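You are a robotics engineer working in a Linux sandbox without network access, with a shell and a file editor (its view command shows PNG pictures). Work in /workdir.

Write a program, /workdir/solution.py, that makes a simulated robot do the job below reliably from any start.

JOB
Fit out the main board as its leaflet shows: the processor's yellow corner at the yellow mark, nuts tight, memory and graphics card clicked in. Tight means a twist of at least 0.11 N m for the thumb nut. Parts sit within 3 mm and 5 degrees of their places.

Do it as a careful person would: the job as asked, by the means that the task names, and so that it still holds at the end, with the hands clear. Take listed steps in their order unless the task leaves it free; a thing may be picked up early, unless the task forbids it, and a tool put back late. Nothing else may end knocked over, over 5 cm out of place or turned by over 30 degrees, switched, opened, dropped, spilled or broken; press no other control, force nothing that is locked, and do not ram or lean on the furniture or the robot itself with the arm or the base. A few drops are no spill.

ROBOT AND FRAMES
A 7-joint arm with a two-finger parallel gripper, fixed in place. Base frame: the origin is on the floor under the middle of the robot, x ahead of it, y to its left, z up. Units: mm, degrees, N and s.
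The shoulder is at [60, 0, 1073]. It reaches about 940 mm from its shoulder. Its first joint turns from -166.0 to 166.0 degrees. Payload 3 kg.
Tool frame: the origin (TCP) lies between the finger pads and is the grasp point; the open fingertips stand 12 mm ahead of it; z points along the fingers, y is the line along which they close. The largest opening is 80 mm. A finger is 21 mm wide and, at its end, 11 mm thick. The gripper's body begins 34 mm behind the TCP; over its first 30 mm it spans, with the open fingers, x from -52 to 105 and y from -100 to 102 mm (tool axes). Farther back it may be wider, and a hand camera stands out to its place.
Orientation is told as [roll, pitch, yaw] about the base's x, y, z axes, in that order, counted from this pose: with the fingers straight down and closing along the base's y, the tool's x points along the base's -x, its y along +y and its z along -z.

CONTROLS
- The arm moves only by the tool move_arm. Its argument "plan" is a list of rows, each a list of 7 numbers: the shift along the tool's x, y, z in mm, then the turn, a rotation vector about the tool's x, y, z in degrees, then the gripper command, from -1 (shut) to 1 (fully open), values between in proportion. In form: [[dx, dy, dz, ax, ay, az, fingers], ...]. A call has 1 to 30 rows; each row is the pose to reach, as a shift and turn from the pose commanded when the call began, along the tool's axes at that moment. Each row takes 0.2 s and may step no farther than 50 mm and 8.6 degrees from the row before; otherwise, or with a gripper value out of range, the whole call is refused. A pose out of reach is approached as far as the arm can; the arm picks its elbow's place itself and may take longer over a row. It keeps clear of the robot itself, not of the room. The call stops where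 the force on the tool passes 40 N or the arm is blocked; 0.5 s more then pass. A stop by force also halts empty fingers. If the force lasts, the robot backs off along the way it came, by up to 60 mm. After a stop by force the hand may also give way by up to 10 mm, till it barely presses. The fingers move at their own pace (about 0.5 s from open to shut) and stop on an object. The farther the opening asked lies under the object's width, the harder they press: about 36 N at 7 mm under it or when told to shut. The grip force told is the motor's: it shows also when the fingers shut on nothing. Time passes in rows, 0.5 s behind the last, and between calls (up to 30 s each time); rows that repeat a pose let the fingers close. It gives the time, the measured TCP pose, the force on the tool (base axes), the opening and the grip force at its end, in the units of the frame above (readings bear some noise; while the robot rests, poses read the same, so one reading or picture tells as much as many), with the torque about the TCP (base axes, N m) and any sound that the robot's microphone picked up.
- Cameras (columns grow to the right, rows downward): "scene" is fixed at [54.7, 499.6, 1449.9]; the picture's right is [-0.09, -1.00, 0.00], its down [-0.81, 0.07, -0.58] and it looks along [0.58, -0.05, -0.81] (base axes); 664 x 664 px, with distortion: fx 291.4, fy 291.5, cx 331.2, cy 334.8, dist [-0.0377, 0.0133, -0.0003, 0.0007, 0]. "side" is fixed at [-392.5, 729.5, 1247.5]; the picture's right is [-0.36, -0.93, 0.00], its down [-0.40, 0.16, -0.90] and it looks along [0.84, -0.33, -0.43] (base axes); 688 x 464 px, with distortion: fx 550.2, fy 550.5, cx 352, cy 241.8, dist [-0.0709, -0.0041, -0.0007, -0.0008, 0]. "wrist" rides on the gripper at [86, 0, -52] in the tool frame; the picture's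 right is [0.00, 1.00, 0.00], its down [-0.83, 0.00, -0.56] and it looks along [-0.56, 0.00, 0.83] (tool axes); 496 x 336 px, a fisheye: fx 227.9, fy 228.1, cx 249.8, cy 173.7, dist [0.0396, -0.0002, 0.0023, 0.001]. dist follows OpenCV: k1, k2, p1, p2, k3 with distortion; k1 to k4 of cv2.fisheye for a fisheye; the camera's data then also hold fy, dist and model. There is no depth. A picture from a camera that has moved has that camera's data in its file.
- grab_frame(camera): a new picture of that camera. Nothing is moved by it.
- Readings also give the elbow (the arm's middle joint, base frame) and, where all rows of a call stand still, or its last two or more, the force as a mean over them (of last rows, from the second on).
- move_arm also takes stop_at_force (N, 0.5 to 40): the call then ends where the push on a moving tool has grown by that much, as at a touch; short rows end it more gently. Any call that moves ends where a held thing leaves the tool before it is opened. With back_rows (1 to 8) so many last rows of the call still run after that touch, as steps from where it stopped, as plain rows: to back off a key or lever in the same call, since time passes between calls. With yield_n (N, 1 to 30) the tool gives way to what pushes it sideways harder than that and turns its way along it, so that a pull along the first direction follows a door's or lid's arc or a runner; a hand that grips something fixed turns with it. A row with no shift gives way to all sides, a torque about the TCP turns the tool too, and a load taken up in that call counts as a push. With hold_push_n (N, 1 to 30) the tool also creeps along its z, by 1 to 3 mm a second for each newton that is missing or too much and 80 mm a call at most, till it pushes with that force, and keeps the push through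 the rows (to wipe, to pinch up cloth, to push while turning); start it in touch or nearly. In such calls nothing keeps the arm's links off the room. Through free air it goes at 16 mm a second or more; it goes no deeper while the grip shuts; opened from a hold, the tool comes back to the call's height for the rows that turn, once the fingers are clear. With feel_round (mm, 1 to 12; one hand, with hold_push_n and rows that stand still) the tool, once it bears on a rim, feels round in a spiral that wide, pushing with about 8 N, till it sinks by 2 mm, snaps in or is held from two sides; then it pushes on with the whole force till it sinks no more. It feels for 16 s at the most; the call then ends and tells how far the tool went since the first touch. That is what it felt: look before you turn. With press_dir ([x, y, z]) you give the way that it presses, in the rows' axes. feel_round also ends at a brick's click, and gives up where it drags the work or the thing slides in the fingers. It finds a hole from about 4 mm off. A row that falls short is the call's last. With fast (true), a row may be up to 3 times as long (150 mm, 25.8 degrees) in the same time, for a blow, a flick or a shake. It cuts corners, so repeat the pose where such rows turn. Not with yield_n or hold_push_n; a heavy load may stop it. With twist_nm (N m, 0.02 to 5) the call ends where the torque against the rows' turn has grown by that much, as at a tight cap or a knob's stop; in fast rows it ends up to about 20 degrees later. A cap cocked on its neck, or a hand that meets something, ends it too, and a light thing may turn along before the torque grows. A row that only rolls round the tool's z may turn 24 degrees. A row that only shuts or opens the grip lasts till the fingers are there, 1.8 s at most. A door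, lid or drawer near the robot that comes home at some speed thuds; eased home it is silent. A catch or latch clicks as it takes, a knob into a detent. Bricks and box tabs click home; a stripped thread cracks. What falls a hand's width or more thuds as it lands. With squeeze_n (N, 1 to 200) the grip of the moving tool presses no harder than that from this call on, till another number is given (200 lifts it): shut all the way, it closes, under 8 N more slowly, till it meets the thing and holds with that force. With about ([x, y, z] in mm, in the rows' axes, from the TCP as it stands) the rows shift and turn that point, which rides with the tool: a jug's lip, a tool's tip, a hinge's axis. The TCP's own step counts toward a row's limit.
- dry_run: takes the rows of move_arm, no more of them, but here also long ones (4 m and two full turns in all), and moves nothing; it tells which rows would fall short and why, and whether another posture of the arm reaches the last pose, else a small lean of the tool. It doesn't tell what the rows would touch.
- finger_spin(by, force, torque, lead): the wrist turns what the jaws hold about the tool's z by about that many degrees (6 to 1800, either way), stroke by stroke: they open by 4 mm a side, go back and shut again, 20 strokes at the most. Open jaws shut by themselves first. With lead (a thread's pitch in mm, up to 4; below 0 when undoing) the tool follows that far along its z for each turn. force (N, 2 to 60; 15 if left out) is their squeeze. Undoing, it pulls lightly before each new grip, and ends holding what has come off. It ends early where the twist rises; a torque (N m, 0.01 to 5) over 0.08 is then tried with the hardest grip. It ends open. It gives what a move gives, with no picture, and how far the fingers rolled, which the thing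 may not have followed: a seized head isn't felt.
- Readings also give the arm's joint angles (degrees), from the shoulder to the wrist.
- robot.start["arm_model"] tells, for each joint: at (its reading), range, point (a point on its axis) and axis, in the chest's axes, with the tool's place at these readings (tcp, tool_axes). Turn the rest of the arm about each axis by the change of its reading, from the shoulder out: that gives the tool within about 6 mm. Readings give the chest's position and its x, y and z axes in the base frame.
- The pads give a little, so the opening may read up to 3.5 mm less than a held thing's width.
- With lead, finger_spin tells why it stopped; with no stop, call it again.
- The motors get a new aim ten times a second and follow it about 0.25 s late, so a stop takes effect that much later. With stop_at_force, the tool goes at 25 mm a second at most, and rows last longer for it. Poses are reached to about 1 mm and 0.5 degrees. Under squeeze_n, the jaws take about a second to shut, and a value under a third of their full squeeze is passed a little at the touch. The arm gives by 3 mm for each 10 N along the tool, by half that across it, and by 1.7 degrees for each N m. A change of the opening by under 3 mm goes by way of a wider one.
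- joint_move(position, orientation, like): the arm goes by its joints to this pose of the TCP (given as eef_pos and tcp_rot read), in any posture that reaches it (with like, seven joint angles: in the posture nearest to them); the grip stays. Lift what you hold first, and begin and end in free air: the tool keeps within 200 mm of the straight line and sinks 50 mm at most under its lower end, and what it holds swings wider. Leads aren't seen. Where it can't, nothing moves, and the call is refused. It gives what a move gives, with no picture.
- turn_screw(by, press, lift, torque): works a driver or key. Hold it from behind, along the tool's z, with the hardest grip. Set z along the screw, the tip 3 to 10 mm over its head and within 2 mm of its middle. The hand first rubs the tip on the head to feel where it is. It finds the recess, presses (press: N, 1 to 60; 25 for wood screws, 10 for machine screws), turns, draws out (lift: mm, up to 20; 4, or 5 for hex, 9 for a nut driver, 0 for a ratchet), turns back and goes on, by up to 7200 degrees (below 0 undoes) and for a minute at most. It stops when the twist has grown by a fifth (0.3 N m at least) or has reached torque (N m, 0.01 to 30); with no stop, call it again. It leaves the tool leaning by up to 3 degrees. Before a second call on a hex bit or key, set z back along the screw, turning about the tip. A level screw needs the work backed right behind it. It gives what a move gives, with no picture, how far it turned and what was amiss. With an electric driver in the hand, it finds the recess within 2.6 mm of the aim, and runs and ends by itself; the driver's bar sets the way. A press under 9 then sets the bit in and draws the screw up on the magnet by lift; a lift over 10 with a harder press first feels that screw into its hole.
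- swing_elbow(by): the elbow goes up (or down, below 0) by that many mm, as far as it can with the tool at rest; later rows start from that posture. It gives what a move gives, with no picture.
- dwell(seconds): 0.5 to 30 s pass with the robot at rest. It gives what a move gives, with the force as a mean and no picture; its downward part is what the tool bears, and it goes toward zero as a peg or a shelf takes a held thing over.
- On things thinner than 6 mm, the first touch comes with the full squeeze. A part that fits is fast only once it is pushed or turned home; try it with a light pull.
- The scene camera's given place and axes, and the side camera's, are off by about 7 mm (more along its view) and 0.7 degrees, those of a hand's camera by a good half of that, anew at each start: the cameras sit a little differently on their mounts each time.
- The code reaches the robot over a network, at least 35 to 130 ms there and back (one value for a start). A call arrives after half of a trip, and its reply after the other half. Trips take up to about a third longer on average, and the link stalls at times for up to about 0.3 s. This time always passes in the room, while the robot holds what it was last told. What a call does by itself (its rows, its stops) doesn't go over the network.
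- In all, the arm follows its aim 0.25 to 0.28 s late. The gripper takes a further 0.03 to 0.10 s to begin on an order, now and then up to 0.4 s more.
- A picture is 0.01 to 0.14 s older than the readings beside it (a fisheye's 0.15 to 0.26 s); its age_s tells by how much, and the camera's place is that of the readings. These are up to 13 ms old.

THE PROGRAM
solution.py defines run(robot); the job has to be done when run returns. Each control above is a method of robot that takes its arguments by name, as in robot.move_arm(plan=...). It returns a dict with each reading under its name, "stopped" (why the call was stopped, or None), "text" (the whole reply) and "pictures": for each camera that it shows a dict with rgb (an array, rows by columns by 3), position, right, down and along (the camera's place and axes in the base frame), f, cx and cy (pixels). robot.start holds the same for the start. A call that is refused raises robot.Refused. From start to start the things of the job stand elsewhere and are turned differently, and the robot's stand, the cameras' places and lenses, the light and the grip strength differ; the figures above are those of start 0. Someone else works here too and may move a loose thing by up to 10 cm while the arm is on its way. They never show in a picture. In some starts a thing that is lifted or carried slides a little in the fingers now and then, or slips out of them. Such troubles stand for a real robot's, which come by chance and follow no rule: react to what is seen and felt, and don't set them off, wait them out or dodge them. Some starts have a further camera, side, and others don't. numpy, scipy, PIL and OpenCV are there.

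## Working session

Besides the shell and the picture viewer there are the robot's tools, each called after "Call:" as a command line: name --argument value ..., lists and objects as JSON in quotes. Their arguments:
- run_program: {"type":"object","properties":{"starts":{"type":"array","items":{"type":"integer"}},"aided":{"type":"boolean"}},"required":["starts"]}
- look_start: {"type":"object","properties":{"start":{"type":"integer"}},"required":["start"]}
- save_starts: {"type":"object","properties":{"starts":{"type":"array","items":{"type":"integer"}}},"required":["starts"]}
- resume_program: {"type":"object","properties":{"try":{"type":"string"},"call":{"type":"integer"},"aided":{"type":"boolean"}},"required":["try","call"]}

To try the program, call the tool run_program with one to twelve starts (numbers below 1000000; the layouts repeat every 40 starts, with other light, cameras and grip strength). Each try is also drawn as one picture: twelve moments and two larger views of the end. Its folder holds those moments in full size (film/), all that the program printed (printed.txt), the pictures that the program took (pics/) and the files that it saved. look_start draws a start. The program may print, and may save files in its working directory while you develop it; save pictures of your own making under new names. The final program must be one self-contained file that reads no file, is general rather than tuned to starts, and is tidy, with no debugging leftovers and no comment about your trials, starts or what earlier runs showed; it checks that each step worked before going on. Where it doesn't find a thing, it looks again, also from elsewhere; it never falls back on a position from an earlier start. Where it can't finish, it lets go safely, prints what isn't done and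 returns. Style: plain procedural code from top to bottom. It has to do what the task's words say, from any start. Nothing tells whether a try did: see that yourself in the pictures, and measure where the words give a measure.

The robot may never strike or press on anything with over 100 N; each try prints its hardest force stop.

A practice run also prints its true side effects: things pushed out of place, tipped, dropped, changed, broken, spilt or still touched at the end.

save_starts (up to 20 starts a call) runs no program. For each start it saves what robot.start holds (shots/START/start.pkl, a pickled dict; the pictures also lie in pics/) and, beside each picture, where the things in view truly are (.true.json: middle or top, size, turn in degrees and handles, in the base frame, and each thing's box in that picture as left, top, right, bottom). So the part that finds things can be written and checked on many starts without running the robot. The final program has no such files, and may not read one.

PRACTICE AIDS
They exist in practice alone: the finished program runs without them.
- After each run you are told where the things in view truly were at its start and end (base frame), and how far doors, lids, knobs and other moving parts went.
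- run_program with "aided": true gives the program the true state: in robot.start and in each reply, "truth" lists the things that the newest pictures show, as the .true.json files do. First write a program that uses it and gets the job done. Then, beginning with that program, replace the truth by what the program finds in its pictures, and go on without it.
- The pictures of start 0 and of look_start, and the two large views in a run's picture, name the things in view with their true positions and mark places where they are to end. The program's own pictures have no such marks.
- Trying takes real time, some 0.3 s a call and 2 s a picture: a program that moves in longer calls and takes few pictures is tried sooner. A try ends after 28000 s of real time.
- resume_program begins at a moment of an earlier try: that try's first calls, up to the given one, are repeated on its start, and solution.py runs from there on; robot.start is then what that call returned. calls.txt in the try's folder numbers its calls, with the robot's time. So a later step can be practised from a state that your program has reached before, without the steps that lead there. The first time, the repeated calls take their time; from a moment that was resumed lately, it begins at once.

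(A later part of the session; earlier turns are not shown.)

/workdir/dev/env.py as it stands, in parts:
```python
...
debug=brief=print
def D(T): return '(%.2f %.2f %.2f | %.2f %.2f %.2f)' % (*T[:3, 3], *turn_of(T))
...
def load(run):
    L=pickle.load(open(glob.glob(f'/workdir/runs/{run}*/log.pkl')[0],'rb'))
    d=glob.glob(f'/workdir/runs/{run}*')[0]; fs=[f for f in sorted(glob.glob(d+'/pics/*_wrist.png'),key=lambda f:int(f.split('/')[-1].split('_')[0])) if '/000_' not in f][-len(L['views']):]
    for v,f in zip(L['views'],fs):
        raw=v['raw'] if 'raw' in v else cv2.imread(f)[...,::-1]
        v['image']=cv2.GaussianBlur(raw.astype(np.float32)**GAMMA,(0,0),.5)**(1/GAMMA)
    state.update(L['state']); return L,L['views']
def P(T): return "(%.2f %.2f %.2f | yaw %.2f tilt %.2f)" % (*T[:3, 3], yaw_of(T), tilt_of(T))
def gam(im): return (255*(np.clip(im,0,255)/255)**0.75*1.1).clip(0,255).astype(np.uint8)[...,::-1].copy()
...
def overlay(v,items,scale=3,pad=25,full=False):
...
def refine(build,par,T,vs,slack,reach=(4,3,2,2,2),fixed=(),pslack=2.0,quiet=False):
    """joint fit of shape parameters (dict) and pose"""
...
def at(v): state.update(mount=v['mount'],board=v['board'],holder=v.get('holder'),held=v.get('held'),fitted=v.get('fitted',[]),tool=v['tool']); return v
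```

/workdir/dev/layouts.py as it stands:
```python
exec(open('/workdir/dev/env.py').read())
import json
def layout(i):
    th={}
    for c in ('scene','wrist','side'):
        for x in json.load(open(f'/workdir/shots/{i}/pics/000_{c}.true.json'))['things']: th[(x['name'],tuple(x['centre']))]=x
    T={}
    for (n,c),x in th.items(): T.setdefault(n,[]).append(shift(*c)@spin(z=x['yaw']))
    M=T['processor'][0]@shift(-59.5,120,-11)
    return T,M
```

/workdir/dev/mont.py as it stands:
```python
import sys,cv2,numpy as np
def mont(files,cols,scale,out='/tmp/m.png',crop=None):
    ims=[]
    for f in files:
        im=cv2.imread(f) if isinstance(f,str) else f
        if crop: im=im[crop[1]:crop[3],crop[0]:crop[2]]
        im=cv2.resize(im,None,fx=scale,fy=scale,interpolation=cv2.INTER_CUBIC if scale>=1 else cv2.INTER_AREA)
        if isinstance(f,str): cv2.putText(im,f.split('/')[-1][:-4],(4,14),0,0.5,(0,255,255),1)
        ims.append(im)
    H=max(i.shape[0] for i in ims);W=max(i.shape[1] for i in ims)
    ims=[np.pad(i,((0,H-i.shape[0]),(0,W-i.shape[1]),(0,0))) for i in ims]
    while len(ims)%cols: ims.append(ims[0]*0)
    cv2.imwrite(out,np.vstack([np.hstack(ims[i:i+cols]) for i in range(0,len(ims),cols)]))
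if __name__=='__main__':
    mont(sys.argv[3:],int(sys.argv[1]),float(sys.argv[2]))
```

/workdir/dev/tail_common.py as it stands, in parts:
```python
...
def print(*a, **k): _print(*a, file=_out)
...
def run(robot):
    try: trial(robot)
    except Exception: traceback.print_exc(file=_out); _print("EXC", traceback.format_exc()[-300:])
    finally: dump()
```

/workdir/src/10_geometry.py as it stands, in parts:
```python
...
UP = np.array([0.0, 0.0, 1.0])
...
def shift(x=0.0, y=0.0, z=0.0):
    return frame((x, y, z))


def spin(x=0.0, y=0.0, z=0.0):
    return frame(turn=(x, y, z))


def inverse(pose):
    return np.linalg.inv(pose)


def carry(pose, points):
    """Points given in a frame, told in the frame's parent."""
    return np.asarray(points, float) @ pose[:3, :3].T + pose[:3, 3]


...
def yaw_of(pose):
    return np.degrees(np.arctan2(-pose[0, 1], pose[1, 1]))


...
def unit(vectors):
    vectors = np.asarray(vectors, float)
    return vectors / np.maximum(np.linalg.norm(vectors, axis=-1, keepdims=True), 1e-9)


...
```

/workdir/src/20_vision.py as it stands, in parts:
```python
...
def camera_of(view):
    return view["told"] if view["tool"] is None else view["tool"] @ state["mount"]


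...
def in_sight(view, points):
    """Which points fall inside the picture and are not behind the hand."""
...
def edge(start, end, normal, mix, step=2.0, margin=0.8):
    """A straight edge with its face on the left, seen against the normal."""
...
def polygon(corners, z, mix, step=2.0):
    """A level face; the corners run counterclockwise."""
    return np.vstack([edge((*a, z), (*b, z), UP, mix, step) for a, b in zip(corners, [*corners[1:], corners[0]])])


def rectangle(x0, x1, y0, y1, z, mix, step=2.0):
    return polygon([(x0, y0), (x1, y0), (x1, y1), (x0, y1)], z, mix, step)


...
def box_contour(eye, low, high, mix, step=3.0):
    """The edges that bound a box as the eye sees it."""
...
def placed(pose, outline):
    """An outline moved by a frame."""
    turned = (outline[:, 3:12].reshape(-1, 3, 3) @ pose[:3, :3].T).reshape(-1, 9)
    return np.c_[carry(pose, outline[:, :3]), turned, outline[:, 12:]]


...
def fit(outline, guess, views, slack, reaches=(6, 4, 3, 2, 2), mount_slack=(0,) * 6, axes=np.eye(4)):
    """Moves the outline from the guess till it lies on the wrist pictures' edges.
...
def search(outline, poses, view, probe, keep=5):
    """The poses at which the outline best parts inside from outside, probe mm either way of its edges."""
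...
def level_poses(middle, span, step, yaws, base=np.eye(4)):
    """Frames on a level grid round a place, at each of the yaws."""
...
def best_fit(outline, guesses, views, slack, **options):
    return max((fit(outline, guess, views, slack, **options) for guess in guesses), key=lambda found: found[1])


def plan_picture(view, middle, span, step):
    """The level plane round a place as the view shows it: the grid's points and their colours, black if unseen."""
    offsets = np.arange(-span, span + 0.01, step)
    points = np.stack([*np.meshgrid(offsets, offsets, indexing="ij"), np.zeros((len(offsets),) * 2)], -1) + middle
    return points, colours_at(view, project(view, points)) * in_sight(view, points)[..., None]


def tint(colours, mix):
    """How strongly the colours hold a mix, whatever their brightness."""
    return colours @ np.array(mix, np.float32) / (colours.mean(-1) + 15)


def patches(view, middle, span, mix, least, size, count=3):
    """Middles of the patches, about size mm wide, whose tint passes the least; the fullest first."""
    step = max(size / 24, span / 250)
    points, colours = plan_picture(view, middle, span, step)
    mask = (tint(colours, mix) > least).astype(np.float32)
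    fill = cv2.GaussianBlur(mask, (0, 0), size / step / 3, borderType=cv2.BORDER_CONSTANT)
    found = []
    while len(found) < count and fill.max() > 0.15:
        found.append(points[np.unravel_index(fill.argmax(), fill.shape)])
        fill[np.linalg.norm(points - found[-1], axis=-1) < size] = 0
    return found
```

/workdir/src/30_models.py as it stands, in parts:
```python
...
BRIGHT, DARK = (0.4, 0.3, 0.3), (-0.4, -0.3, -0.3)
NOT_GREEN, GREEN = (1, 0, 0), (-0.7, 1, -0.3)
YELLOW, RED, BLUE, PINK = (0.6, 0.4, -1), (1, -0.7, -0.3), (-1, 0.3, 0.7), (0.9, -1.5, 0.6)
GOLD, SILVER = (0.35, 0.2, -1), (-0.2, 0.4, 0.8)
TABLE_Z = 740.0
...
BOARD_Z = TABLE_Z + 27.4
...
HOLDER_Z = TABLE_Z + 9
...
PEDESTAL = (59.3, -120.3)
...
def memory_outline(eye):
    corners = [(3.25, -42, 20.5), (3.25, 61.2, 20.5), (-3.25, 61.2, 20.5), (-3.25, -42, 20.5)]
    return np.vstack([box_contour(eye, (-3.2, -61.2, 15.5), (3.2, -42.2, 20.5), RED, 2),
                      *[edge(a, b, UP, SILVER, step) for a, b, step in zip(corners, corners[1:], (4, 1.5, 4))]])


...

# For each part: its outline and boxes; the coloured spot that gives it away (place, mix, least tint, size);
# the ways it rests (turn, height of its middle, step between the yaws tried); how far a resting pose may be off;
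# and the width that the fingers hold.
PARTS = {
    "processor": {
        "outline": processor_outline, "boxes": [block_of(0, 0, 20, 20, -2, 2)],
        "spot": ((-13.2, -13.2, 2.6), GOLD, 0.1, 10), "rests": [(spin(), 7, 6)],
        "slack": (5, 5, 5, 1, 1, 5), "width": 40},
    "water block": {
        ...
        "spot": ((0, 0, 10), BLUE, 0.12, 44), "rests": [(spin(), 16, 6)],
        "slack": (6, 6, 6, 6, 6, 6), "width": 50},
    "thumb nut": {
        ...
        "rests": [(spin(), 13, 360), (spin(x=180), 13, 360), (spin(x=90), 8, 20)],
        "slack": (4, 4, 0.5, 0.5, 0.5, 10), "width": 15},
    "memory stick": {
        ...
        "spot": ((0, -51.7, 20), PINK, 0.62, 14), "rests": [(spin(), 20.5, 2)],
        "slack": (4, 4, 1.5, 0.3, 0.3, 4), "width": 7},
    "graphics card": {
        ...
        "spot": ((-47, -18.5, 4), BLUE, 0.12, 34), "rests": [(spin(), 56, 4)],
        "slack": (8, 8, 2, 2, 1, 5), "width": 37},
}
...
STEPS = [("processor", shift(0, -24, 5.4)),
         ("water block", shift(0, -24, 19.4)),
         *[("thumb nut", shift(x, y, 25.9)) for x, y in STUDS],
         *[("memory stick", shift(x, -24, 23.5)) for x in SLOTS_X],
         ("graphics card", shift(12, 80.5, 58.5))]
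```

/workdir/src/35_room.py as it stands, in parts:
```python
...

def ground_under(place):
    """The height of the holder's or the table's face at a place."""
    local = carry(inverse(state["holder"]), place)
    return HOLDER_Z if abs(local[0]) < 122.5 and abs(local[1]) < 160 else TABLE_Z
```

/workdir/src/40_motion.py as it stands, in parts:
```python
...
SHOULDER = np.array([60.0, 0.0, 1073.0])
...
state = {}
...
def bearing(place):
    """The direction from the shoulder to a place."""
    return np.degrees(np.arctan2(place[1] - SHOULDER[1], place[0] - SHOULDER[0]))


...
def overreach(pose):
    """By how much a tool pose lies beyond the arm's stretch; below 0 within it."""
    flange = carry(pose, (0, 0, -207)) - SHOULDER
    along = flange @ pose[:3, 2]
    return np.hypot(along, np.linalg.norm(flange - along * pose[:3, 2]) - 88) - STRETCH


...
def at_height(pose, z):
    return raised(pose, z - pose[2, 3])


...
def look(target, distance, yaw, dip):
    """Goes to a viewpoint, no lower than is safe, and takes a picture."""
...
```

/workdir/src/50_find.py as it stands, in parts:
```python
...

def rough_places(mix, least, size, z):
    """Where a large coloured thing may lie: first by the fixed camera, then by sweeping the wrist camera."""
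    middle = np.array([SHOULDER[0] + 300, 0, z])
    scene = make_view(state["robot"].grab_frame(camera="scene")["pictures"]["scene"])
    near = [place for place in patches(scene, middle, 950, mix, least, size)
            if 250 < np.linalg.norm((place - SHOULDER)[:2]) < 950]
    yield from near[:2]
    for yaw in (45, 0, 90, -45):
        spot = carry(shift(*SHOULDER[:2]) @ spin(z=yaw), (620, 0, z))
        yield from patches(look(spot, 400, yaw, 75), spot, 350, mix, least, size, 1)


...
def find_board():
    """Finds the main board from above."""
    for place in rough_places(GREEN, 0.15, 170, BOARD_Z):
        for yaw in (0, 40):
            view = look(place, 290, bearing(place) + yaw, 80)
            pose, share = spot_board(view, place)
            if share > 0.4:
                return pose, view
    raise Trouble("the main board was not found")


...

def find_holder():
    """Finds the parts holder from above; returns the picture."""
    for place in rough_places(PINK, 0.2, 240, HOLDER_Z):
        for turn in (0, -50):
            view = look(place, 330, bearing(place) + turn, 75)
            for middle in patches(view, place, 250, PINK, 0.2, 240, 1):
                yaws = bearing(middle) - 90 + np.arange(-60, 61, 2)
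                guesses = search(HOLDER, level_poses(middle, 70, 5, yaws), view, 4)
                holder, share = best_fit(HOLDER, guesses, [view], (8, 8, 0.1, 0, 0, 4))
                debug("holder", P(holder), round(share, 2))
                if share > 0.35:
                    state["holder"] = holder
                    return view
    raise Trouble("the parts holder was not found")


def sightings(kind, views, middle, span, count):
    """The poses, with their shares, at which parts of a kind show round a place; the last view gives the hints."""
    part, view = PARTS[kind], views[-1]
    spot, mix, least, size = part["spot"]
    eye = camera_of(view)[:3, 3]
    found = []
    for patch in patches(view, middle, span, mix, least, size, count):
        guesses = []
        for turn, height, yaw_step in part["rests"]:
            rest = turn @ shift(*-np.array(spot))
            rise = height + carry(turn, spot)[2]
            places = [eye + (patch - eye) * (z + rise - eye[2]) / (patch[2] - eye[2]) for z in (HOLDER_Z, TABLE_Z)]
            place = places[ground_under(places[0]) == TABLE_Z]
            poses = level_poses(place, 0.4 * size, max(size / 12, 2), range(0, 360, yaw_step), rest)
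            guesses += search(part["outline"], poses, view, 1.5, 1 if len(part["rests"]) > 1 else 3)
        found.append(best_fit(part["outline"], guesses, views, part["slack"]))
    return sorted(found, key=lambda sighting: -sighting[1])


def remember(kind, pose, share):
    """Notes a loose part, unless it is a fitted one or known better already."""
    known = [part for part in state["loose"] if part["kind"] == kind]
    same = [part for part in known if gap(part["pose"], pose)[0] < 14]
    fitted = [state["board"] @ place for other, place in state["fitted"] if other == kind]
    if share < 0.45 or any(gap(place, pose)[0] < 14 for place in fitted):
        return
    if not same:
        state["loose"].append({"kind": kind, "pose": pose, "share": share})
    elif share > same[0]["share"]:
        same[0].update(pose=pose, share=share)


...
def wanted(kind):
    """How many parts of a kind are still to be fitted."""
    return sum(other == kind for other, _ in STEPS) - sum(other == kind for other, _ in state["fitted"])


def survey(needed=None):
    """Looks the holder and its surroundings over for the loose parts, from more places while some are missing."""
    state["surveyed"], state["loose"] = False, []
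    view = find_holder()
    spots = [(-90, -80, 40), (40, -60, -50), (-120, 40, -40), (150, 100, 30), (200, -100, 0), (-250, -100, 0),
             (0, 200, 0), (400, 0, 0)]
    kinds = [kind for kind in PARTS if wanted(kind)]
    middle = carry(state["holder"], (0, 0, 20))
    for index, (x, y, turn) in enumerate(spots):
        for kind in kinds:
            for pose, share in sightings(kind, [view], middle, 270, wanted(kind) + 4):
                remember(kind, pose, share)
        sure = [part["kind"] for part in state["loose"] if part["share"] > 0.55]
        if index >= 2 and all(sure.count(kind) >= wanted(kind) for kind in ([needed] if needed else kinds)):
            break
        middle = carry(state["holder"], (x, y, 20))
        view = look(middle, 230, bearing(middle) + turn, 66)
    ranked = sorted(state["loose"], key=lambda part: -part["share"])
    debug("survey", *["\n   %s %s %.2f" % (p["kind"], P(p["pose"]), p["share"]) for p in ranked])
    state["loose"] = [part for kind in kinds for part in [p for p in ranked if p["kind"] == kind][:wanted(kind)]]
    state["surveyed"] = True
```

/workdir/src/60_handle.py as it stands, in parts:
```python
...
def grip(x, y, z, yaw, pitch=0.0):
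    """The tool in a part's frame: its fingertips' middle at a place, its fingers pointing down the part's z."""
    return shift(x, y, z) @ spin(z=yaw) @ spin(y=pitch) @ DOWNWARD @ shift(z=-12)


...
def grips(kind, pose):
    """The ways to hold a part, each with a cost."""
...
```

View /tmp/m.png

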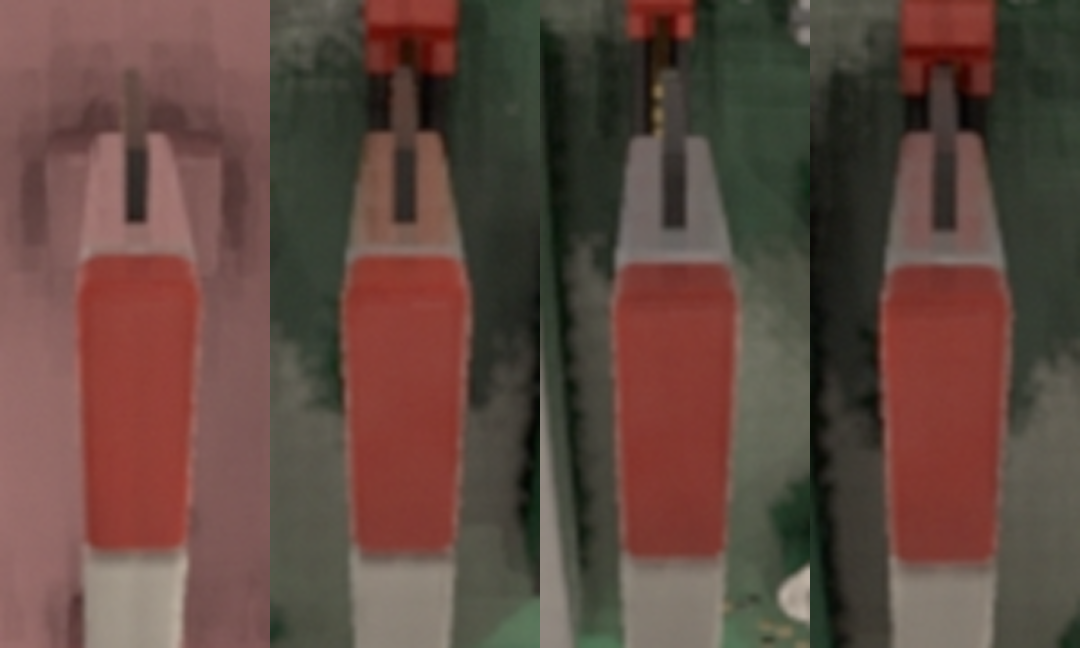

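```bash
cd /workdir && cat > /tmp/a.py <<'E'
exec(open('/workdir/dev/env.py').read())
L,V=load('017')
def mem(p):
    def o(eye):
        s=p['s']; corners = [(s, p['y1']+.2, p['zs']), (s, p['y2'], p['zs']), (-s, p['y2'], p['zs']), (-s, p['y1']+.2, p['zs'])]
        rows=[box_contour(eye, (-3.2, -61.2, 15.5), (3.2, -42.2, 20.5), RED, 2)]
        r=rows[0]; r[:,0]*=p['w']/3.2; r[:,1]=p['y0']+(r[:,1]+61.2)/19*(p['y1']-p['y0']); r[:,2]=p['zb']+(r[:,2]-15.5)/5*(20.5-p['zb'])
        e=np.vstack([edge(a, b, UP, SILVER, step) for a, b, step in zip([(3.25, -42, 20.5), (3.25, 61.2, 20.5), (-3.25, 61.2, 20.5)], [(3.25, 61.2, 20.5), (-3.25, 61.2, 20.5), (-3.25, -42, 20.5)], (4, 1.5, 4))])
        e[:,0]*=s/3.25; e[:,1]=-42+(e[:,1]+42)/103.2*(p['y2']+42); e[:,2]=p['zs']
        return np.vstack([r,e])
    return o
par=dict(w=3.2,y0=-61.2,y1=-42.2,zb=15.5,s=3.25,y2=61.2,zs=20.5)
for loose,held in (((43,44),(45,46,48)),((57,58),(59,60,62))):
    h=V[held[0]]['held']; at(V[loose[0]]); T=h['from']@h['pose']
    print(P(T))
    refine(mem,par,T,[V[n] for n in loose],(2,2,2,.2,.2,2),fixed=('zs','y2'))
    vs=[V[n] for n in loose]+[dict(V[n],tool=h['from']) for n in held]
    p,T2=refine(mem,par,T,vs,(2,2,2,.2,.2,2),fixed=('zs','y2'),reach=(6,4,3,2,2))
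    p,T2=refine(mem,par,T,vs[2:],(2,.01,.01,.01,.5,2),fixed=('zs','y2'),reach=(6,4,3,2,2))
at(V[56])
for n,x in ((56,-69),(71,69)):
  for x in (-69,69):
    v=at(V[n]); T=v['board']@shift(x,-24,23.5); r=fit(memory_outline,T,[v],(2,2,2,1,1,1)); print(n,x,D(inverse(T)@r[0]),r[1])
E
python3 /tmp/a.py
```

```text
(317.31 544.29 769.32 | yaw -46.64 tilt 0.04)
(317.71 545.06 768.85 | yaw -46.73 tilt 0.19) share 0.89 w=3.70(0.05) y0=-62.44(0.36) y1=-42.79(0.37) zb=16.46(0.27) s=3.45(0.04)
(317.76 544.58 769.42 | yaw -46.30 tilt 0.35) share 0.67 w=3.41(0.02) y0=-62.62(0.33) y1=-44.08(0.33) zb=15.42(0.24) s=3.40(0.03)
(317.53 544.06 769.32 | yaw -46.49 tilt 0.18) share 0.76 w=3.47(0.02) y0=-61.15(0.22) y1=-43.15(0.08) zb=13.66(0.54) s=3.43(0.03)
(282.62 580.51 769.26 | yaw -46.70 tilt 0.08)
(282.54 580.65 769.15 | yaw -46.86 tilt 0.33) share 0.73 w=3.54(0.04) y0=-61.15(0.39) y1=-41.73(0.39) zb=15.75(0.17) s=3.46(0.04)
(282.41 580.50 769.17 | yaw -46.94 tilt 0.40) share 0.73 w=3.48(0.02) y0=-60.80(0.39) y1=-41.57(0.39) zb=15.64(0.16) s=3.49(0.02)
(282.60 580.53 769.26 | yaw -47.02 tilt 0.21) share 0.75 w=3.47(0.02) y0=-60.68(0.19) y1=-42.21(0.08) zb=14.34(0.47) s=3.48(0.03)
56 -69 (-0.17 -0.98 1.02 | -0.85 -0.07 0.13) 0.6960523584769502
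56 69 (0.16 -0.00 0.38 | 0.08 0.01 -0.04) 0.05186826228811798
71 -69 (0.23 0.54 -0.47 | 0.02 0.17 0.12) 0.8019085483218399
71 69 (0.93 -0.46 0.05 | -0.48 0.08 -0.22) 0.8800178373199384
```

```bash
cd /workdir && cat > /tmp/a.py <<'E'
exec(open('/workdir/dev/env.py').read())
L,V=load('017')
def card(p):
    stripes = [polygon([(x, -27), (x + 5.3, -27), (x + 24.7, 33.9), (x + 19.4, 33.9)], 0, BLUE, 6) for x in (-70.15, -60.1, -50.05)]
    plate = np.vstack([*stripes, rectangle(-82.8, 80.7, -41, 46.9, 0, BRIGHT, 8)])
    corners = [(84, 18.7, 47), (-86.2, 18.7, 47), (-86.2, -18.2, 47), (84, -18.2, 47)]
    e=np.vstack([edge(a, b, UP, DARK, 3) for a, b in zip(corners, corners[1:])])
    e[:,0]=p['x0']+(e[:,0]+86.2)/170.2*(84-p['x0']); e[:,1]=p['y0']+(e[:,1]+18.2)/36.9*(p['y1']-p['y0']); e[:,2]=p['z']
    return np.vstack([placed(shift(y=-18.5) @ spin(x=90), plate),e])
par=dict(x0=-86.2,y0=-18.2,y1=18.7,z=47)
h=V[74]['held']; at(V[72]); T=h['from']@h['pose']; print(P(T))
refine(card,par,T,[V[72],V[73]],(2,2,2,.2,.2,2))
refine(card,par,T,[V[72],V[73],dict(V[74],tool=h['from'])],(2,2,2,.2,.2,2),reach=(8,6,4,3,2,2))
refine(card,par,T,[dict(V[74],tool=h['from'])],(.01,.01,.01,.01,.01,1),reach=(8,6,4,3,2,2))
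ims=[overlay(at(V[n]),[(card(par),T)],scale=1.6,full=True)[:,60:-60] for n in (72,73)]
mont(ims,2,.8)
E
python3 /tmp/a.py
```

```text
(439.23 592.94 804.32 | yaw -46.68 tilt 0.12)
(439.47 592.97 804.08 | yaw -46.87 tilt 0.18) share 0.79 x0=-86.09(0.09) y0=-18.85(0.15) y1=18.53(0.15) z=47.29(0.18)
(439.21 592.92 804.57 | yaw -46.63 tilt 0.16) share 0.70 x0=-86.32(0.07) y0=-18.66(0.14) y1=18.90(0.13) z=47.10(0.17)
(439.23 592.94 804.32 | yaw -46.86 tilt 0.12) share 0.63 x0=-86.28(0.06) y0=-18.88(0.45) y1=19.17(0.50) z=47.67(0.75)
```

View /tmp/m.png

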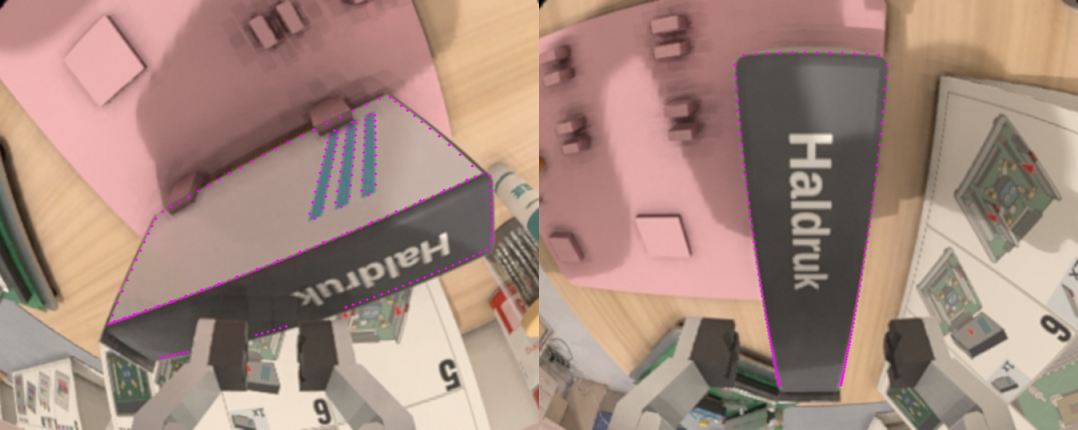

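```bash
cd /workdir && python3 - <<'E'
p='src/30_models.py'; s=open(p).read()
s=s.replace("corners = [(3.25, -42, 20.5), (3.25, 61.2, 20.5), (-3.25, 61.2, 20.5), (-3.25, -42, 20.5)]","corners = [(3.47, -42, 20.5), (3.47, 61.1, 20.5), (-3.47, 61.1, 20.5), (-3.47, -42, 20.5)]")
s=s.replace("box_contour(eye, (-3.2, -61.2, 15.5), (3.2, -42.2, 20.5), RED, 2)","box_contour(eye, (-3.48, -61.1, 15.4), (3.48, -42.3, 20.5), RED, 1.2)")
s=s.replace("zip(corners, corners[1:], (4, 1.5, 4))","zip(corners, corners[1:], (4, 1, 4))")
s=s.replace("corners = [(84, 18.7, 47), (-86.2, 18.7, 47), (-86.2, -18.2, 47), (84, -18.2, 47)]","corners = [(84, 18.85, 47.2), (-86.25, 18.85, 47.2), (-86.25, -18.8, 47.2), (84, -18.8, 47.2)]")
open(p,'w').write(s)
E
cat > /tmp/a.py <<'E'
exec(open('/workdir/dev/layouts.py').read())
def worst(B):
    w=[]
    for kind,place in STEPS:
        g=grips(kind,None)[0][1]
        w+= [overreach(shift(z=h)@B@place@g) for h in (0,45)]
    return max(w)
for i in range(40):
    T,M=layout(i); B=at_height(T['main board'][0],767.4); b=inverse(M)@B
    need=[d for d in range(0,200,5) if worst(shift(*(-d*M[:3,1]))@B)<-8][0]
    c=T['graphics card'][0]
    pull=[d for d in range(0,300,5) if overreach(shift(*(-d*M[:3,1]))@c@grip(-8,0,24,0))<-5][0]
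    rad=unit((SHOULDER-c[:3,3])*(1,1,0)); pr=[d for d in range(0,300,5) if overreach(shift(*(d*rad))@c@grip(-8,0,24,0))<-5][0]
    corners=carry(b,[(x,y,0) for x in (-112.5,112.5) for y in (-112.5,112.5)])
    keys=np.array([carry(inverse(M),k[:3,3]) for k in T.get('keycap',[])]).reshape(-1,3)
    sh=carry(inverse(M),SHOULDER)
    others=[n for n in T if n not in PARTS and n not in ('keycap','main board')]
    print(i,'sh %4.0f %4.0f'%tuple(sh[:2]),'board %4.0f %4.0f yaw %4.0f'%(*b[:2,3],yaw_of(b)),'xmin %3.0f ymin %4.0f'%(corners[:,0].min(),corners[:,1].min()),'drag',need,'pull',pull,pr,'keys x>=%3.0f y %4.0f..%4.0f'%(keys[:,0].min(),keys[:,1].min(),keys[:,1].max()) if len(keys) else '',[(n[:6],*carry(inverse(M),T[n][0][:3,3])[:2].round().astype(int).tolist()) for n in others])
E
python3 /tmp/a.py
```

```text
0 sh  212 -660 board  284  -58 yaw  100 xmin 154 ymin -188 drag 0 pull 30 30 keys x>=523 y -119.. -10 []
1 sh  186 -585 board  294  -42 yaw  -12 xmin 161 ymin -176 drag 0 pull 0 0  [('parts ', 1, 1)]
2 sh  171 -769 board  282  -36 yaw -170 xmin 151 ymin -166 drag 40 pull 125 125  []
3 sh  312 -610 board  320   39 yaw  158 xmin 174 ymin -107 drag 0 pull 20 15 keys x>=523 y -119.. -64 [('parts ', -1, 1)]
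4 sh  236 -657 board  303   49 yaw   54 xmin 146 ymin -109 drag 0 pull 35 35  [('parts ', 0, -1)]
5 sh  297 -687 board  315   30 yaw   98 xmin 188 ymin  -97 drag 15 pull 85 80 keys x>=507 y  -97..  14 []
6 sh  330 -646 board  367   72 yaw   92 xmin 251 ymin  -44 drag 15 pull 60 55  []
7 sh   93 -703 board  320  -40 yaw  -31 xmin 166 ymin -195 drag 0 pull 50 45  []
8 sh  268 -666 board  272    8 yaw -177 xmin 154 ymin -110 drag 0 pull 55 50  [('parts ', -1, 0)]
9 sh  297 -572 board  333   21 yaw  -21 xmin 188 ymin -125 drag 0 pull 0 0 keys x>=547 y -127..  38 []
10 sh  110 -694 board  299   41 yaw    9 xmin 171 ymin  -88 drag 60 pull 40 40  []
11 sh  119 -593 board  294   34 yaw   -5 xmin 172 ymin  -88 drag 0 pull 0 0 keys x>=522 y -120.. -10 []
12 sh  112 -711 board  275   -0 yaw   -3 xmin 157 ymin -119 drag 35 pull 60 55  [('parts ', -1, 0)]
13 sh  231 -723 board  362  -13 yaw -102 xmin 228 ymin -146 drag 15 pull 100 95 keys x>=555 y -114..  -5 []
14 sh  223 -640 board  315    3 yaw  -59 xmin 161 ymin -152 drag 0 pull 10 10 keys x>=522 y -145..  20 []
15 sh   83 -736 board  296  -31 yaw  -34 xmin 140 ymin -187 drag 40 pull 80 80  [('arcade', -358, -58), ('parts ', -1, 0)]
16 sh  131 -760 board  299   24 yaw  -76 xmin 162 ymin -113 drag 80 pull 110 110  []
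17 sh  192 -611 board  298  -42 yaw   15 xmin 161 ymin -180 drag 0 pull 0 0  [('parts ', 0, 0), ('arcade', -308, -82)]
18 sh  112 -660 board  278  -44 yaw  -13 xmin 143 ymin -179 drag 0 pull 10 10  [('parts ', -1, 1)]
19 sh  156 -650 board  292   20 yaw    1 xmin 177 ymin  -95 drag 0 pull 5 5  [('parts ', -1, 0)]
20 sh  245 -655 board  267  -90 yaw  -96 xmin 143 ymin -213 drag 0 pull 35 35  [('parts ', 0, 0)]
21 sh  162 -710 board  276  -44 yaw   -4 xmin 156 ymin -164 drag 0 pull 65 65  [('parts ', 0, 0)]
22 sh  230 -710 board  271   14 yaw  -95 xmin 149 ymin -108 drag 20 pull 85 80  []
23 sh  126 -675 board  293   69 yaw   85 xmin 171 ymin  -53 drag 60 pull 25 25 keys x>=514 y -154..-154 []
24 sh  162 -561 board  324    0 yaw   -1 xmin 210 ymin -114 drag 0 pull 0 0 keys x>=522 y -120.. -10 []
25 sh  243 -571 board  267   38 yaw    8 xmin 140 ymin  -89 drag 0 pull 0 0  [('arcade', -359, -51)]
26 sh  212 -710 board  277   45 yaw -104 xmin 141 ymin  -91 drag 55 pull 80 75  []
27 sh  162 -610 board  284  -51 yaw  -24 xmin 135 ymin -200 drag 0 pull 0 0  [('parts ', -1, 1)]
28 sh  103 -703 board  328    9 yaw  102 xmin 195 ymin -125 drag 45 pull 50 50  [('arcade', -350, -83)]
29 sh   57 -738 board  305  -27 yaw -129 xmin 147 ymin -185 drag 55 pull 80 75  []
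30 sh  119 -714 board  304  -40 yaw  162 xmin 162 ymin -182 drag 0 pull 60 60 keys x>=498 y -187..-187 []
31 sh  193 -713 board  335  -77 yaw  -30 xmin 181 ymin -230 drag 0 pull 75 75  [('parts ', -1, 0)]
32 sh  208 -673 board  292  -93 yaw  119 xmin 139 ymin -246 drag 0 pull 40 40  []
33 sh  173 -565 board  324  -18 yaw   48 xmin 165 ymin -177 drag 0 pull 0 0 keys x>=514 y -112..   0 []
34 sh   98 -733 board  279  -80 yaw   -9 xmin 150 ymin -209 drag 0 pull 75 75  []
35 sh  312 -710 board  291   44 yaw   84 xmin 168 ymin  -80 drag 45 pull 115 110 keys x>=522 y -120.. -10 []
36 sh  163 -731 board  407  -75 yaw   89 xmin 292 ymin -190 drag 0 pull 85 85  []
37 sh  150 -637 board  337  -29 yaw -144 xmin 180 ymin -186 drag 0 pull 0 0 keys x>=519 y -153..-153 []
38 sh  310 -598 board  303  -58 yaw  -79 xmin 171 ymin -190 drag 0 pull 105 100 keys x>=539 y  -95..  15 [('parts ', -1, 0)]
39 sh  162 -610 board  289   44 yaw  167 xmin 154 ymin  -91 drag 0 pull 0 0  [('parts ', -1, 1)]
```

```bash
cd /workdir && cat > /tmp/a.py <<'E'
exec(open('/workdir/dev/env.py').read())
L,V=load('017')
import cProfile,pstats
at(V[6]); state['loose']=[]
def f():
  for n in (5,6,7,8):
    v=V[n]; middle=carry(state['holder'],(0,0,20))
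    for kind in PARTS:
        t=time.time(); r=sightings(kind,[v],middle,270,wanted(kind)+4)
        print(n,kind,round(time.time()-t,2),[(tuple(p[:3,3].round().astype(int).tolist()),round(s,2)) for p,s in r])
cProfile.run('f()','/tmp/prof'); pstats.Stats('/tmp/prof').sort_stats('cumtime').print_stats(14)
mont([gam(V[n]['image']) for n in (5,6,7,8)],2,1)
E
python3 /tmp/a.py | cut -c1-230
```

```text
5 processor 2.16 [((254, 552, 756), 0.33), ((161, 577, 747), 0.31), ((196, 481, 756), 0.29), ((276, 534, 756), 0.24), ((161, 580, 750), 0.23)]
5 water block 3.8 [((602, 284, 758), 0.26), ((543, 300, 756), 0.23), ((503, 239, 756), 0.19), ((497, 319, 756), 0.18), ((474, 285, 757), 0.16)]
5 thumb nut 2.13 [((197, 465, 762), 0.74), ((182, 575, 753), 0.62), ((239, 569, 762), 0.28), ((275, 519, 757), 0.28)]
5 memory stick 2.42 [((318, 545, 769), 0.83), ((283, 581, 769), 0.73)]
5 graphics card 4.33 [((499, 373, 797), 0.6), ((559, 243, 795), 0.35), ((432, 351, 796), 0.34), ((530, 261, 797), 0.3), ((439, 244, 796), 0.18)]
6 processor 2.29 [((165, 578, 746), 0.33), ((159, 590, 747), 0.3), ((235, 579, 756), 0.26), ((196, 480, 756), 0.23), ((247, 448, 756), 0.22)]
6 water block 1.99 [((385, 479, 766), 0.88), ((413, 633, 766), 0.16), ((453, 678, 755), 0.15)]
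6 thumb nut 3.44 [((256, 461, 762), 0.93), ((182, 575, 753), 0.66), ((204, 462, 762), 0.63), ((278, 521, 757), 0.29), ((432, 570, 757), 0.28), ((239, 562, 757), 0.28), ((441, 559, 757), 0.27), ((420, 584, 757), 0.24)]
6 memory stick 2.11 [((318, 545, 768), 0.9), ((283, 581, 769), 0.73)]
6 graphics card 4.86 [((440, 593, 804), 0.8), ((440, 593, 804), 0.8), ((469, 604, 805), 0.27), ((398, 496, 805), 0.11), ((414, 468, 805), 0.1)]
7 processor 2.01 [((208, 451, 756), 0.23), ((228, 448, 756), 0.22), ((188, 597, 747), 0.21), ((267, 474, 755), 0.21), ((184, 594, 747), 0.21)]
7 water block 2.92 [((385, 479, 767), 0.86), ((427, 645, 764), 0.26), ((482, 263, 758), 0.23), ((589, 322, 755), 0.21), ((495, 358, 755), 0.15)]
7 thumb nut 3.17 [((234, 434, 762), 0.97), ((258, 461, 762), 0.91), ((199, 465, 762), 0.74), ((182, 574, 753), 0.66), ((294, 384, 762), 0.39), ((281, 522, 762), 0.38), ((433, 570, 757), 0.36), ((246, 570, 762), 0.21)]
7 memory stick 1.88 [((318, 545, 769), 0.76), ((283, 581, 769), 0.74)]
7 graphics card 4.06 [((439, 593, 805), 0.82), ((425, 516, 805), 0.33), ((362, 517, 805), 0.18), ((396, 265, 796), 0.18), ((420, 342, 796), 0.11)]
8 processor 1.94 [((179, 591, 747), 0.33), ((217, 445, 756), 0.31), ((238, 438, 757), 0.26), ((225, 452, 756), 0.26), ((272, 440, 756), 0.19)]
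8 water block 3.37 [((386, 479, 766), 0.7), ((537, 312, 757), 0.23), ((476, 281, 757), 0.2), ((546, 371, 754), 0.19), ((489, 332, 755), 0.17)]
8 thumb nut 2.8 [((179, 575, 753), 0.86), ((235, 434, 762), 0.74), ((203, 455, 762), 0.65), ((258, 461, 762), 0.63), ((285, 507, 762), 0.27), ((286, 394, 762), 0.18)]
8 memory stick 1.87 [((317, 545, 769), 0.74), ((283, 581, 769), 0.73)]
8 graphics card 4.18 [((466, 319, 796), 0.27), ((360, 444, 805), 0.17), ((402, 385, 796), 0.14), ((529, 339, 796), 0.12), ((524, 347, 797), 0.11)]
Mon Dec 21 12:09:42 2026    /tmp/prof

         5563853 function calls (5552603 primitive calls) in 57.721 seconds

   Ordered by: cumulative time
   List reduced from 224 to 14 due to restriction <14>

   ncalls  tottime  percall  cumtime  percall filename:lineno(function)
        1    0.000    0.000   57.721   57.721 {built-in method builtins.exec}
        1    0.000    0.000   57.721   57.721 <string>:1(<module>)
        1    0.007    0.007   57.721   57.721 /tmp/a.py:5(f)
       20    0.152    0.008   57.711    2.886 /workdir/src/50_find.py:102(sightings)
12464/1214    0.015    0.000   22.981    0.019 {built-in method builtins.max}
       92    0.001    0.000   22.981    0.250 /workdir/src/20_vision.py:275(best_fit)
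      368    0.005    0.000   22.977    0.062 /workdir/src/20_vision.py:276(<genexpr>)
      276    0.803    0.003   22.972    0.083 /workdir/src/20_vision.py:213(fit)
      144    3.744    0.026   22.006    0.153 /workdir/src/20_vision.py:245(search)
     1380    0.931    0.001   16.825    0.012 /workdir/src/20_vision.py:179(match_edges)
    15522   13.042    0.001   13.042    0.001 /workdir/src/20_vision.py:24(to_pixels)
       20    0.621    0.031   12.133    0.607 /workdir/src/20_vision.py:291(patches)
     1400    0.348    0.000   10.120    0.007 /workdir/src/20_vision.py:74(in_sight)
       20    0.263    0.013    9.981    0.499 /workdir/src/20_vision.py:279(plan_picture)
```

View /tmp/m.png

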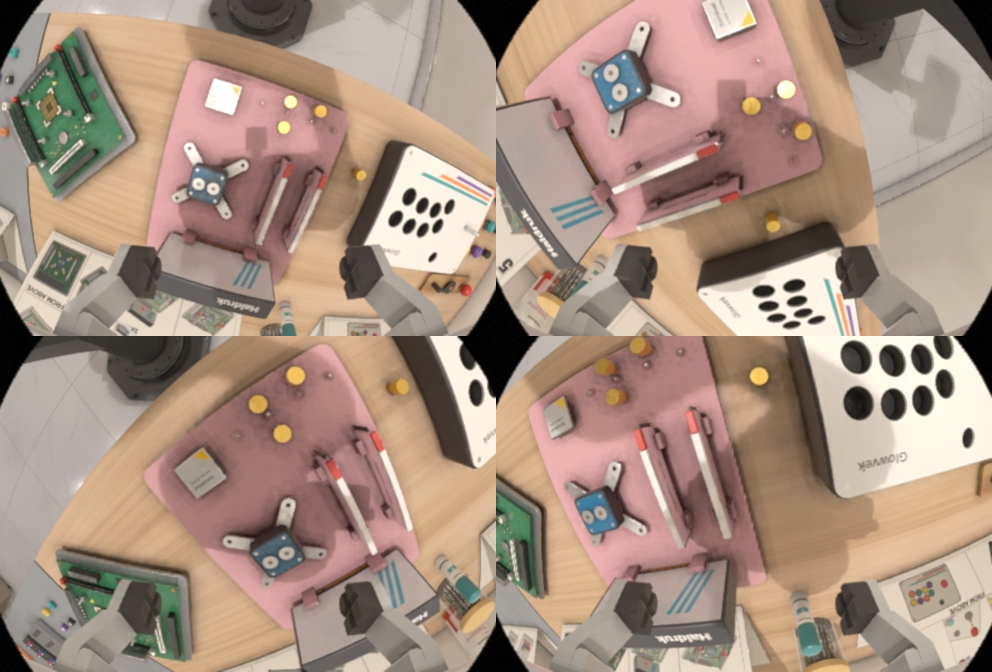

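```bash
cd /workdir && python3 - <<'E'
p='src/20_vision.py'; s=open(p).read()
a=s.index('def patches')
s=s[:a]+'''def patches(view, middle, span, mix, least, size, count=3):
    """Middles of the patches, about size mm wide, whose tint passes the least; the plainest first."""
    step = max(size / 12, span / 200)
    points, colours = plan_picture(view, middle, span, step)
    mask = np.clip((tint(colours, mix) - least) / 0.1 + 0.5, 0, 1).astype(np.float32)
    inner, outer = (cv2.GaussianBlur(mask, (0, 0), k * size / step, borderType=cv2.BORDER_CONSTANT) for k in (0.33, 0.8))
    fill, found = inner - 0.8 * outer, []
    while len(found) < count and fill.max() > 0.08:
        found.append(points[np.unravel_index(fill.argmax(), fill.shape)])
        fill[np.linalg.norm(points - found[-1], axis=-1) < size] = 0
    return found
'''
open(p,'w').write(s)

p='src/30_models.py'; s=open(p).read()
s=s.replace('''# For each part: its outline and boxes; the coloured spot that gives it away (place, mix, least tint, size);
# the ways it rests (turn, height of its middle, step between the yaws tried); how far a resting pose may be off;
# and the width that the fingers hold.''','''# For each part: its outline and boxes; the coloured spot that gives it away (place, mix, least tint, size);
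# the ways it rests (turn, height of its middle, step between the yaws tried); how far a resting pose may be off;
# the width that the fingers hold; and the places that the holder has for it.''')
s=s.replace('''"slack": (5, 5, 5, 1, 1, 5), "width": 40}''','''"slack": (5, 5, 5, 1, 1, 5), "width": 40, "homes": [(*PEDESTAL, 11)]}''')
s=s.replace('''"slack": (6, 6, 6, 6, 6, 6), "width": 50}''','''"slack": (6, 6, 6, 6, 6, 6), "width": 50, "homes": [(45, 0, 18)]}''')
s=s.replace('''"slack": (4, 4, 0.5, 0.5, 0.5, 10), "width": 15}''','''"slack": (4, 4, 0.5, 0.5, 0.5, 10), "width": 15, "homes": []}''')
s=s.replace('''"slack": (4, 4, 1.5, 0.3, 0.3, 4), "width": 7}''','''"slack": (4, 4, 0.7, 0.3, 0.3, 4), "width": 7, "homes": [(-49, -5, 20.5), (-98.5, -5, 20.5)]}''')
s=s.replace('''"slack": (8, 8, 2, 2, 1, 5), "width": 37}''','''"slack": (8, 8, 2, 2, 1, 5), "width": 37, "homes": [(-1, 117, 56)]}''')
s=s.replace('''"spot": ((-13.2, -13.2, 2.6), GOLD, 0.1, 10)''','''"spot": ((-13.2, -13.2, 2.6), GOLD, 0.14, 10)''')
open(p,'w').write(s)

p='src/50_find.py'; s=open(p).read()
a=s.index('def sightings'); b=s.index('def remember')
s=s[:a]+'''def sighting(kind, views, patch):
    """The pose, with its share, of a part whose coloured spot lies on the last view's line of sight to a patch."""
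    part, view = PARTS[kind], views[-1]
    spot, _, _, size = part["spot"]
    eye = camera_of(view)[:3, 3]
    guesses = []
    for turn, height, yaw_step in part["rests"]:
        rest = turn @ shift(*-np.array(spot))
        rise = height + carry(turn, spot)[2]
        places = [eye + (patch - eye) * (z + rise - eye[2]) / (patch[2] - eye[2]) for z in (BOARD_Z, HOLDER_Z, TABLE_Z)]
        place = min(places, key=lambda place: abs(ground_under(place) + rise - place[2]))
        poses = level_poses(place, 0.4 * size, max(size / 10, 2), range(0, 360, yaw_step), rest)
        guesses += search(part["outline"], poses, view, 1.5, 1 if len(part["rests"]) > 1 else 2)
    return best_fit(part["outline"], guesses, views, part["slack"])


def hints(kind, view, middle, span, count):
    """Places where a part's coloured spot may show: on the holder's places for it, then on patches of its colour."""
    spot, mix, least, size = PARTS[kind]["spot"]
    for home in PARTS[kind]["homes"]:
        place = carry(state["holder"] @ shift(*home), [spot])
        if np.linalg.norm(place - middle) < span and in_sight(view, place).all():
            yield place[0]
    yield from patches(view, middle, span, mix, least, size, count)


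'''+s[b:]
a=s.index('def survey')
s=s[:a]+'''def missing(kind):
    """Tells whether fewer parts of a kind have been seen clearly than are still to be fitted."""
    return sum(part["kind"] == kind and part["share"] > 0.64 for part in state["loose"]) < wanted(kind)


def survey(needed=PARTS, first=()):
    """Looks over the given places, the holder and its surroundings, till the needed kinds of parts are found."""
    state["loose"] = []
    view = find_holder()
    middle = carry(state["holder"], (0, 0, 20))
    spots = [(-90, -80, 40), (40, -60, -50), (-120, 40, -40), (150, 100, 30), (200, -120, 0), (-250, -100, 0),
             (0, 200, 0), (400, 0, 0)]
    spots = [(place, 0) for place in first] + [(carry(state["holder"], (x, y, 20)), turn) for x, y, turn in spots]
    for index, (place, turn) in enumerate(spots):
        for kind in filter(missing, PARTS):
            for patch in hints(kind, view, middle, 270, wanted(kind) + 3):
                remember(kind, *sighting(kind, [view], patch))
                if not missing(kind):
                    break
        if index > 0 and not any(map(missing, needed)):
            break
        middle = place
        view = look(middle, 230, bearing(middle) + turn, 66)
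    ranked = sorted(state["loose"], key=lambda part: -part["share"])
    debug("survey", *["\\n   %s %s %.2f" % (p["kind"], P(p["pose"]), p["share"]) for p in ranked])
    state["loose"] = [part for kind in PARTS for part in [p for p in ranked if p["kind"] == kind][:wanted(kind)]]
    state["surveyed"] = True
'''
s=s.replace('''def find_holder():
    """Finds the parts holder from above; returns the picture."""
    for place in rough_places(PINK, 0.2, 240, HOLDER_Z):''','''def find_holder():
    """Finds the parts holder from above; returns the picture."""
    for place in rough_places("holder", PINK, 0.2, 240, HOLDER_Z):''')
s=s.replace("rough_places(GREEN, 0.15, 170, BOARD_Z)",'rough_places("board", GREEN, 0.15, 170, BOARD_Z)')
s=s.replace('''def rough_places(mix, least, size, z):
    """Where a large coloured thing may lie: first by the fixed camera, then by sweeping the wrist camera."""
''','''def rough_places(name, mix, least, size, z):
    """Where a large coloured thing may lie: where it was last seen, by the fixed camera, by sweeping the hand's."""
    if name in state:
        yield state[name][:3, 3]
''')
open(p,'w').write(s)

p='src/35_room.py'; s=open(p).read()
a=s.index('def ground_under')
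s=s[:a]+'''def lies_on(name, half_x, half_y, place):
    return (np.abs(carry(inverse(state[name]), place)[:2]) < (half_x, half_y)).all()


def on_holder(place):
    return lies_on("holder", 122.5, 160, place)


def ground_under(place):
    """The height of the board's, the holder's or the table's face at a place."""
    return BOARD_Z if lies_on("board", 112.5, 112.5, place) else HOLDER_Z if on_holder(place) else TABLE_Z
'''
open(p,'w').write(s)
E
cat > /tmp/a.py <<'E'
exec(open('/workdir/dev/env.py').read())
L,V=load('017')
at(V[6]); state['loose']=[]
for n in (5,6,7,8):
    v=V[n]; middle=carry(state['holder'],(0,0,20))
    for kind in PARTS:
        t=time.time(); r=[sighting(kind,[v],p) for p in hints(kind,v,middle,270,wanted(kind)+3)]
        print(n,kind,round(time.time()-t,2),[(tuple(p[:3,3].round().astype(int).tolist()),round(s,2)) for p,s in r])
E
python3 /tmp/a.py | cut -c1-230
```

```text
5 processor 1.19 [((308, 386, 761), 0.82), ((196, 481, 756), 0.29), ((161, 577, 747), 0.3), ((164, 577, 746), 0.25), ((254, 552, 756), 0.33)]
5 water block 1.99 [((386, 480, 766), 0.91), ((489, 324, 784), 0.17), ((574, 289, 784), 0.29), ((507, 294, 783), 0.19), ((449, 259, 783), 0.2)]
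5 thumb nut 1.07 [((182, 575, 753), 0.62), ((197, 465, 762), 0.74), ((239, 569, 762), 0.28), ((274, 518, 757), 0.32), ((421, 583, 757), 0.25)]
5 memory stick 1.74 [((317, 545, 769), 0.82), ((283, 581, 769), 0.73), ((283, 581, 769), 0.73), ((317, 545, 769), 0.82)]
5 graphics card 2.5 [((440, 593, 806), 0.9), ((495, 376, 804), 0.63), ((496, 343, 823), 0.24), ((426, 319, 805), 0.4), ((433, 267, 823), 0.19)]
6 processor 1.21 [((308, 386, 759), 0.78), ((247, 448, 756), 0.22), ((197, 479, 756), 0.25), ((159, 590, 747), 0.3), ((166, 578, 746), 0.32)]
6 water block 1.53 [((385, 479, 766), 0.88), ((385, 479, 766), 0.88), ((426, 648, 765), 0.14), ((398, 647, 766), 0.14)]
6 thumb nut 1.82 [((182, 575, 753), 0.67), ((204, 462, 762), 0.62), ((256, 461, 762), 0.94), ((239, 562, 757), 0.27), ((281, 517, 757), 0.29), ((407, 597, 757), 0.29), ((432, 570, 757), 0.28)]
6 memory stick 2.24 [((317, 545, 769), 0.88), ((283, 581, 769), 0.73), ((283, 581, 769), 0.73), ((318, 545, 769), 0.88)]
6 graphics card 2.87 [((440, 593, 804), 0.8), ((298, 454, 805), 0.1), ((440, 593, 804), 0.81), ((440, 593, 804), 0.8), ((433, 519, 805), 0.2)]
7 processor 1.27 [((309, 386, 759), 0.81), ((224, 446, 756), 0.23), ((267, 474, 755), 0.21), ((208, 451, 756), 0.22), ((189, 595, 747), 0.21)]
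7 water block 2.13 [((385, 479, 767), 0.86), ((474, 278, 768), 0.18), ((385, 479, 767), 0.86), ((459, 365, 783), 0.13), ((428, 645, 765), 0.27)]
7 thumb nut 1.91 [((182, 574, 753), 0.66), ((199, 465, 762), 0.74), ((258, 461, 762), 0.91), ((234, 434, 762), 0.97), ((242, 567, 757), 0.21), ((281, 522, 762), 0.38), ((433, 570, 757), 0.4)]
7 memory stick 2.04 [((317, 544, 769), 0.75), ((283, 581, 769), 0.73), ((283, 581, 769), 0.73), ((317, 545, 769), 0.75)]
7 graphics card 2.64 [((439, 593, 805), 0.82), ((397, 264, 796), 0.17), ((412, 346, 805), 0.09), ((375, 421, 805), 0.13), ((439, 593, 805), 0.82)]
8 processor 1.14 [((309, 383, 756), 0.75), ((179, 591, 748), 0.33), ((225, 453, 757), 0.26), ((259, 434, 756), 0.17), ((238, 438, 756), 0.27)]
8 water block 1.82 [((386, 479, 766), 0.7), ((443, 376, 782), 0.13), ((386, 479, 766), 0.7), ((460, 611, 764), 0.22), ((435, 302, 765), 0.2)]
8 thumb nut 1.63 [((179, 575, 753), 0.86), ((235, 434, 762), 0.75), ((203, 463, 762), 0.56), ((257, 461, 762), 0.63), ((289, 387, 757), 0.18), ((285, 507, 762), 0.27)]
8 memory stick 2.15 [((317, 545, 769), 0.74), ((283, 581, 769), 0.73), ((317, 545, 770), 0.74), ((283, 581, 769), 0.73)]
8 graphics card 2.87 [((438, 593, 807), 0.85), ((466, 318, 796), 0.27), ((466, 327, 796), 0.1), ((315, 517, 805), 0.13), ((343, 471, 805), 0.31)]
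```

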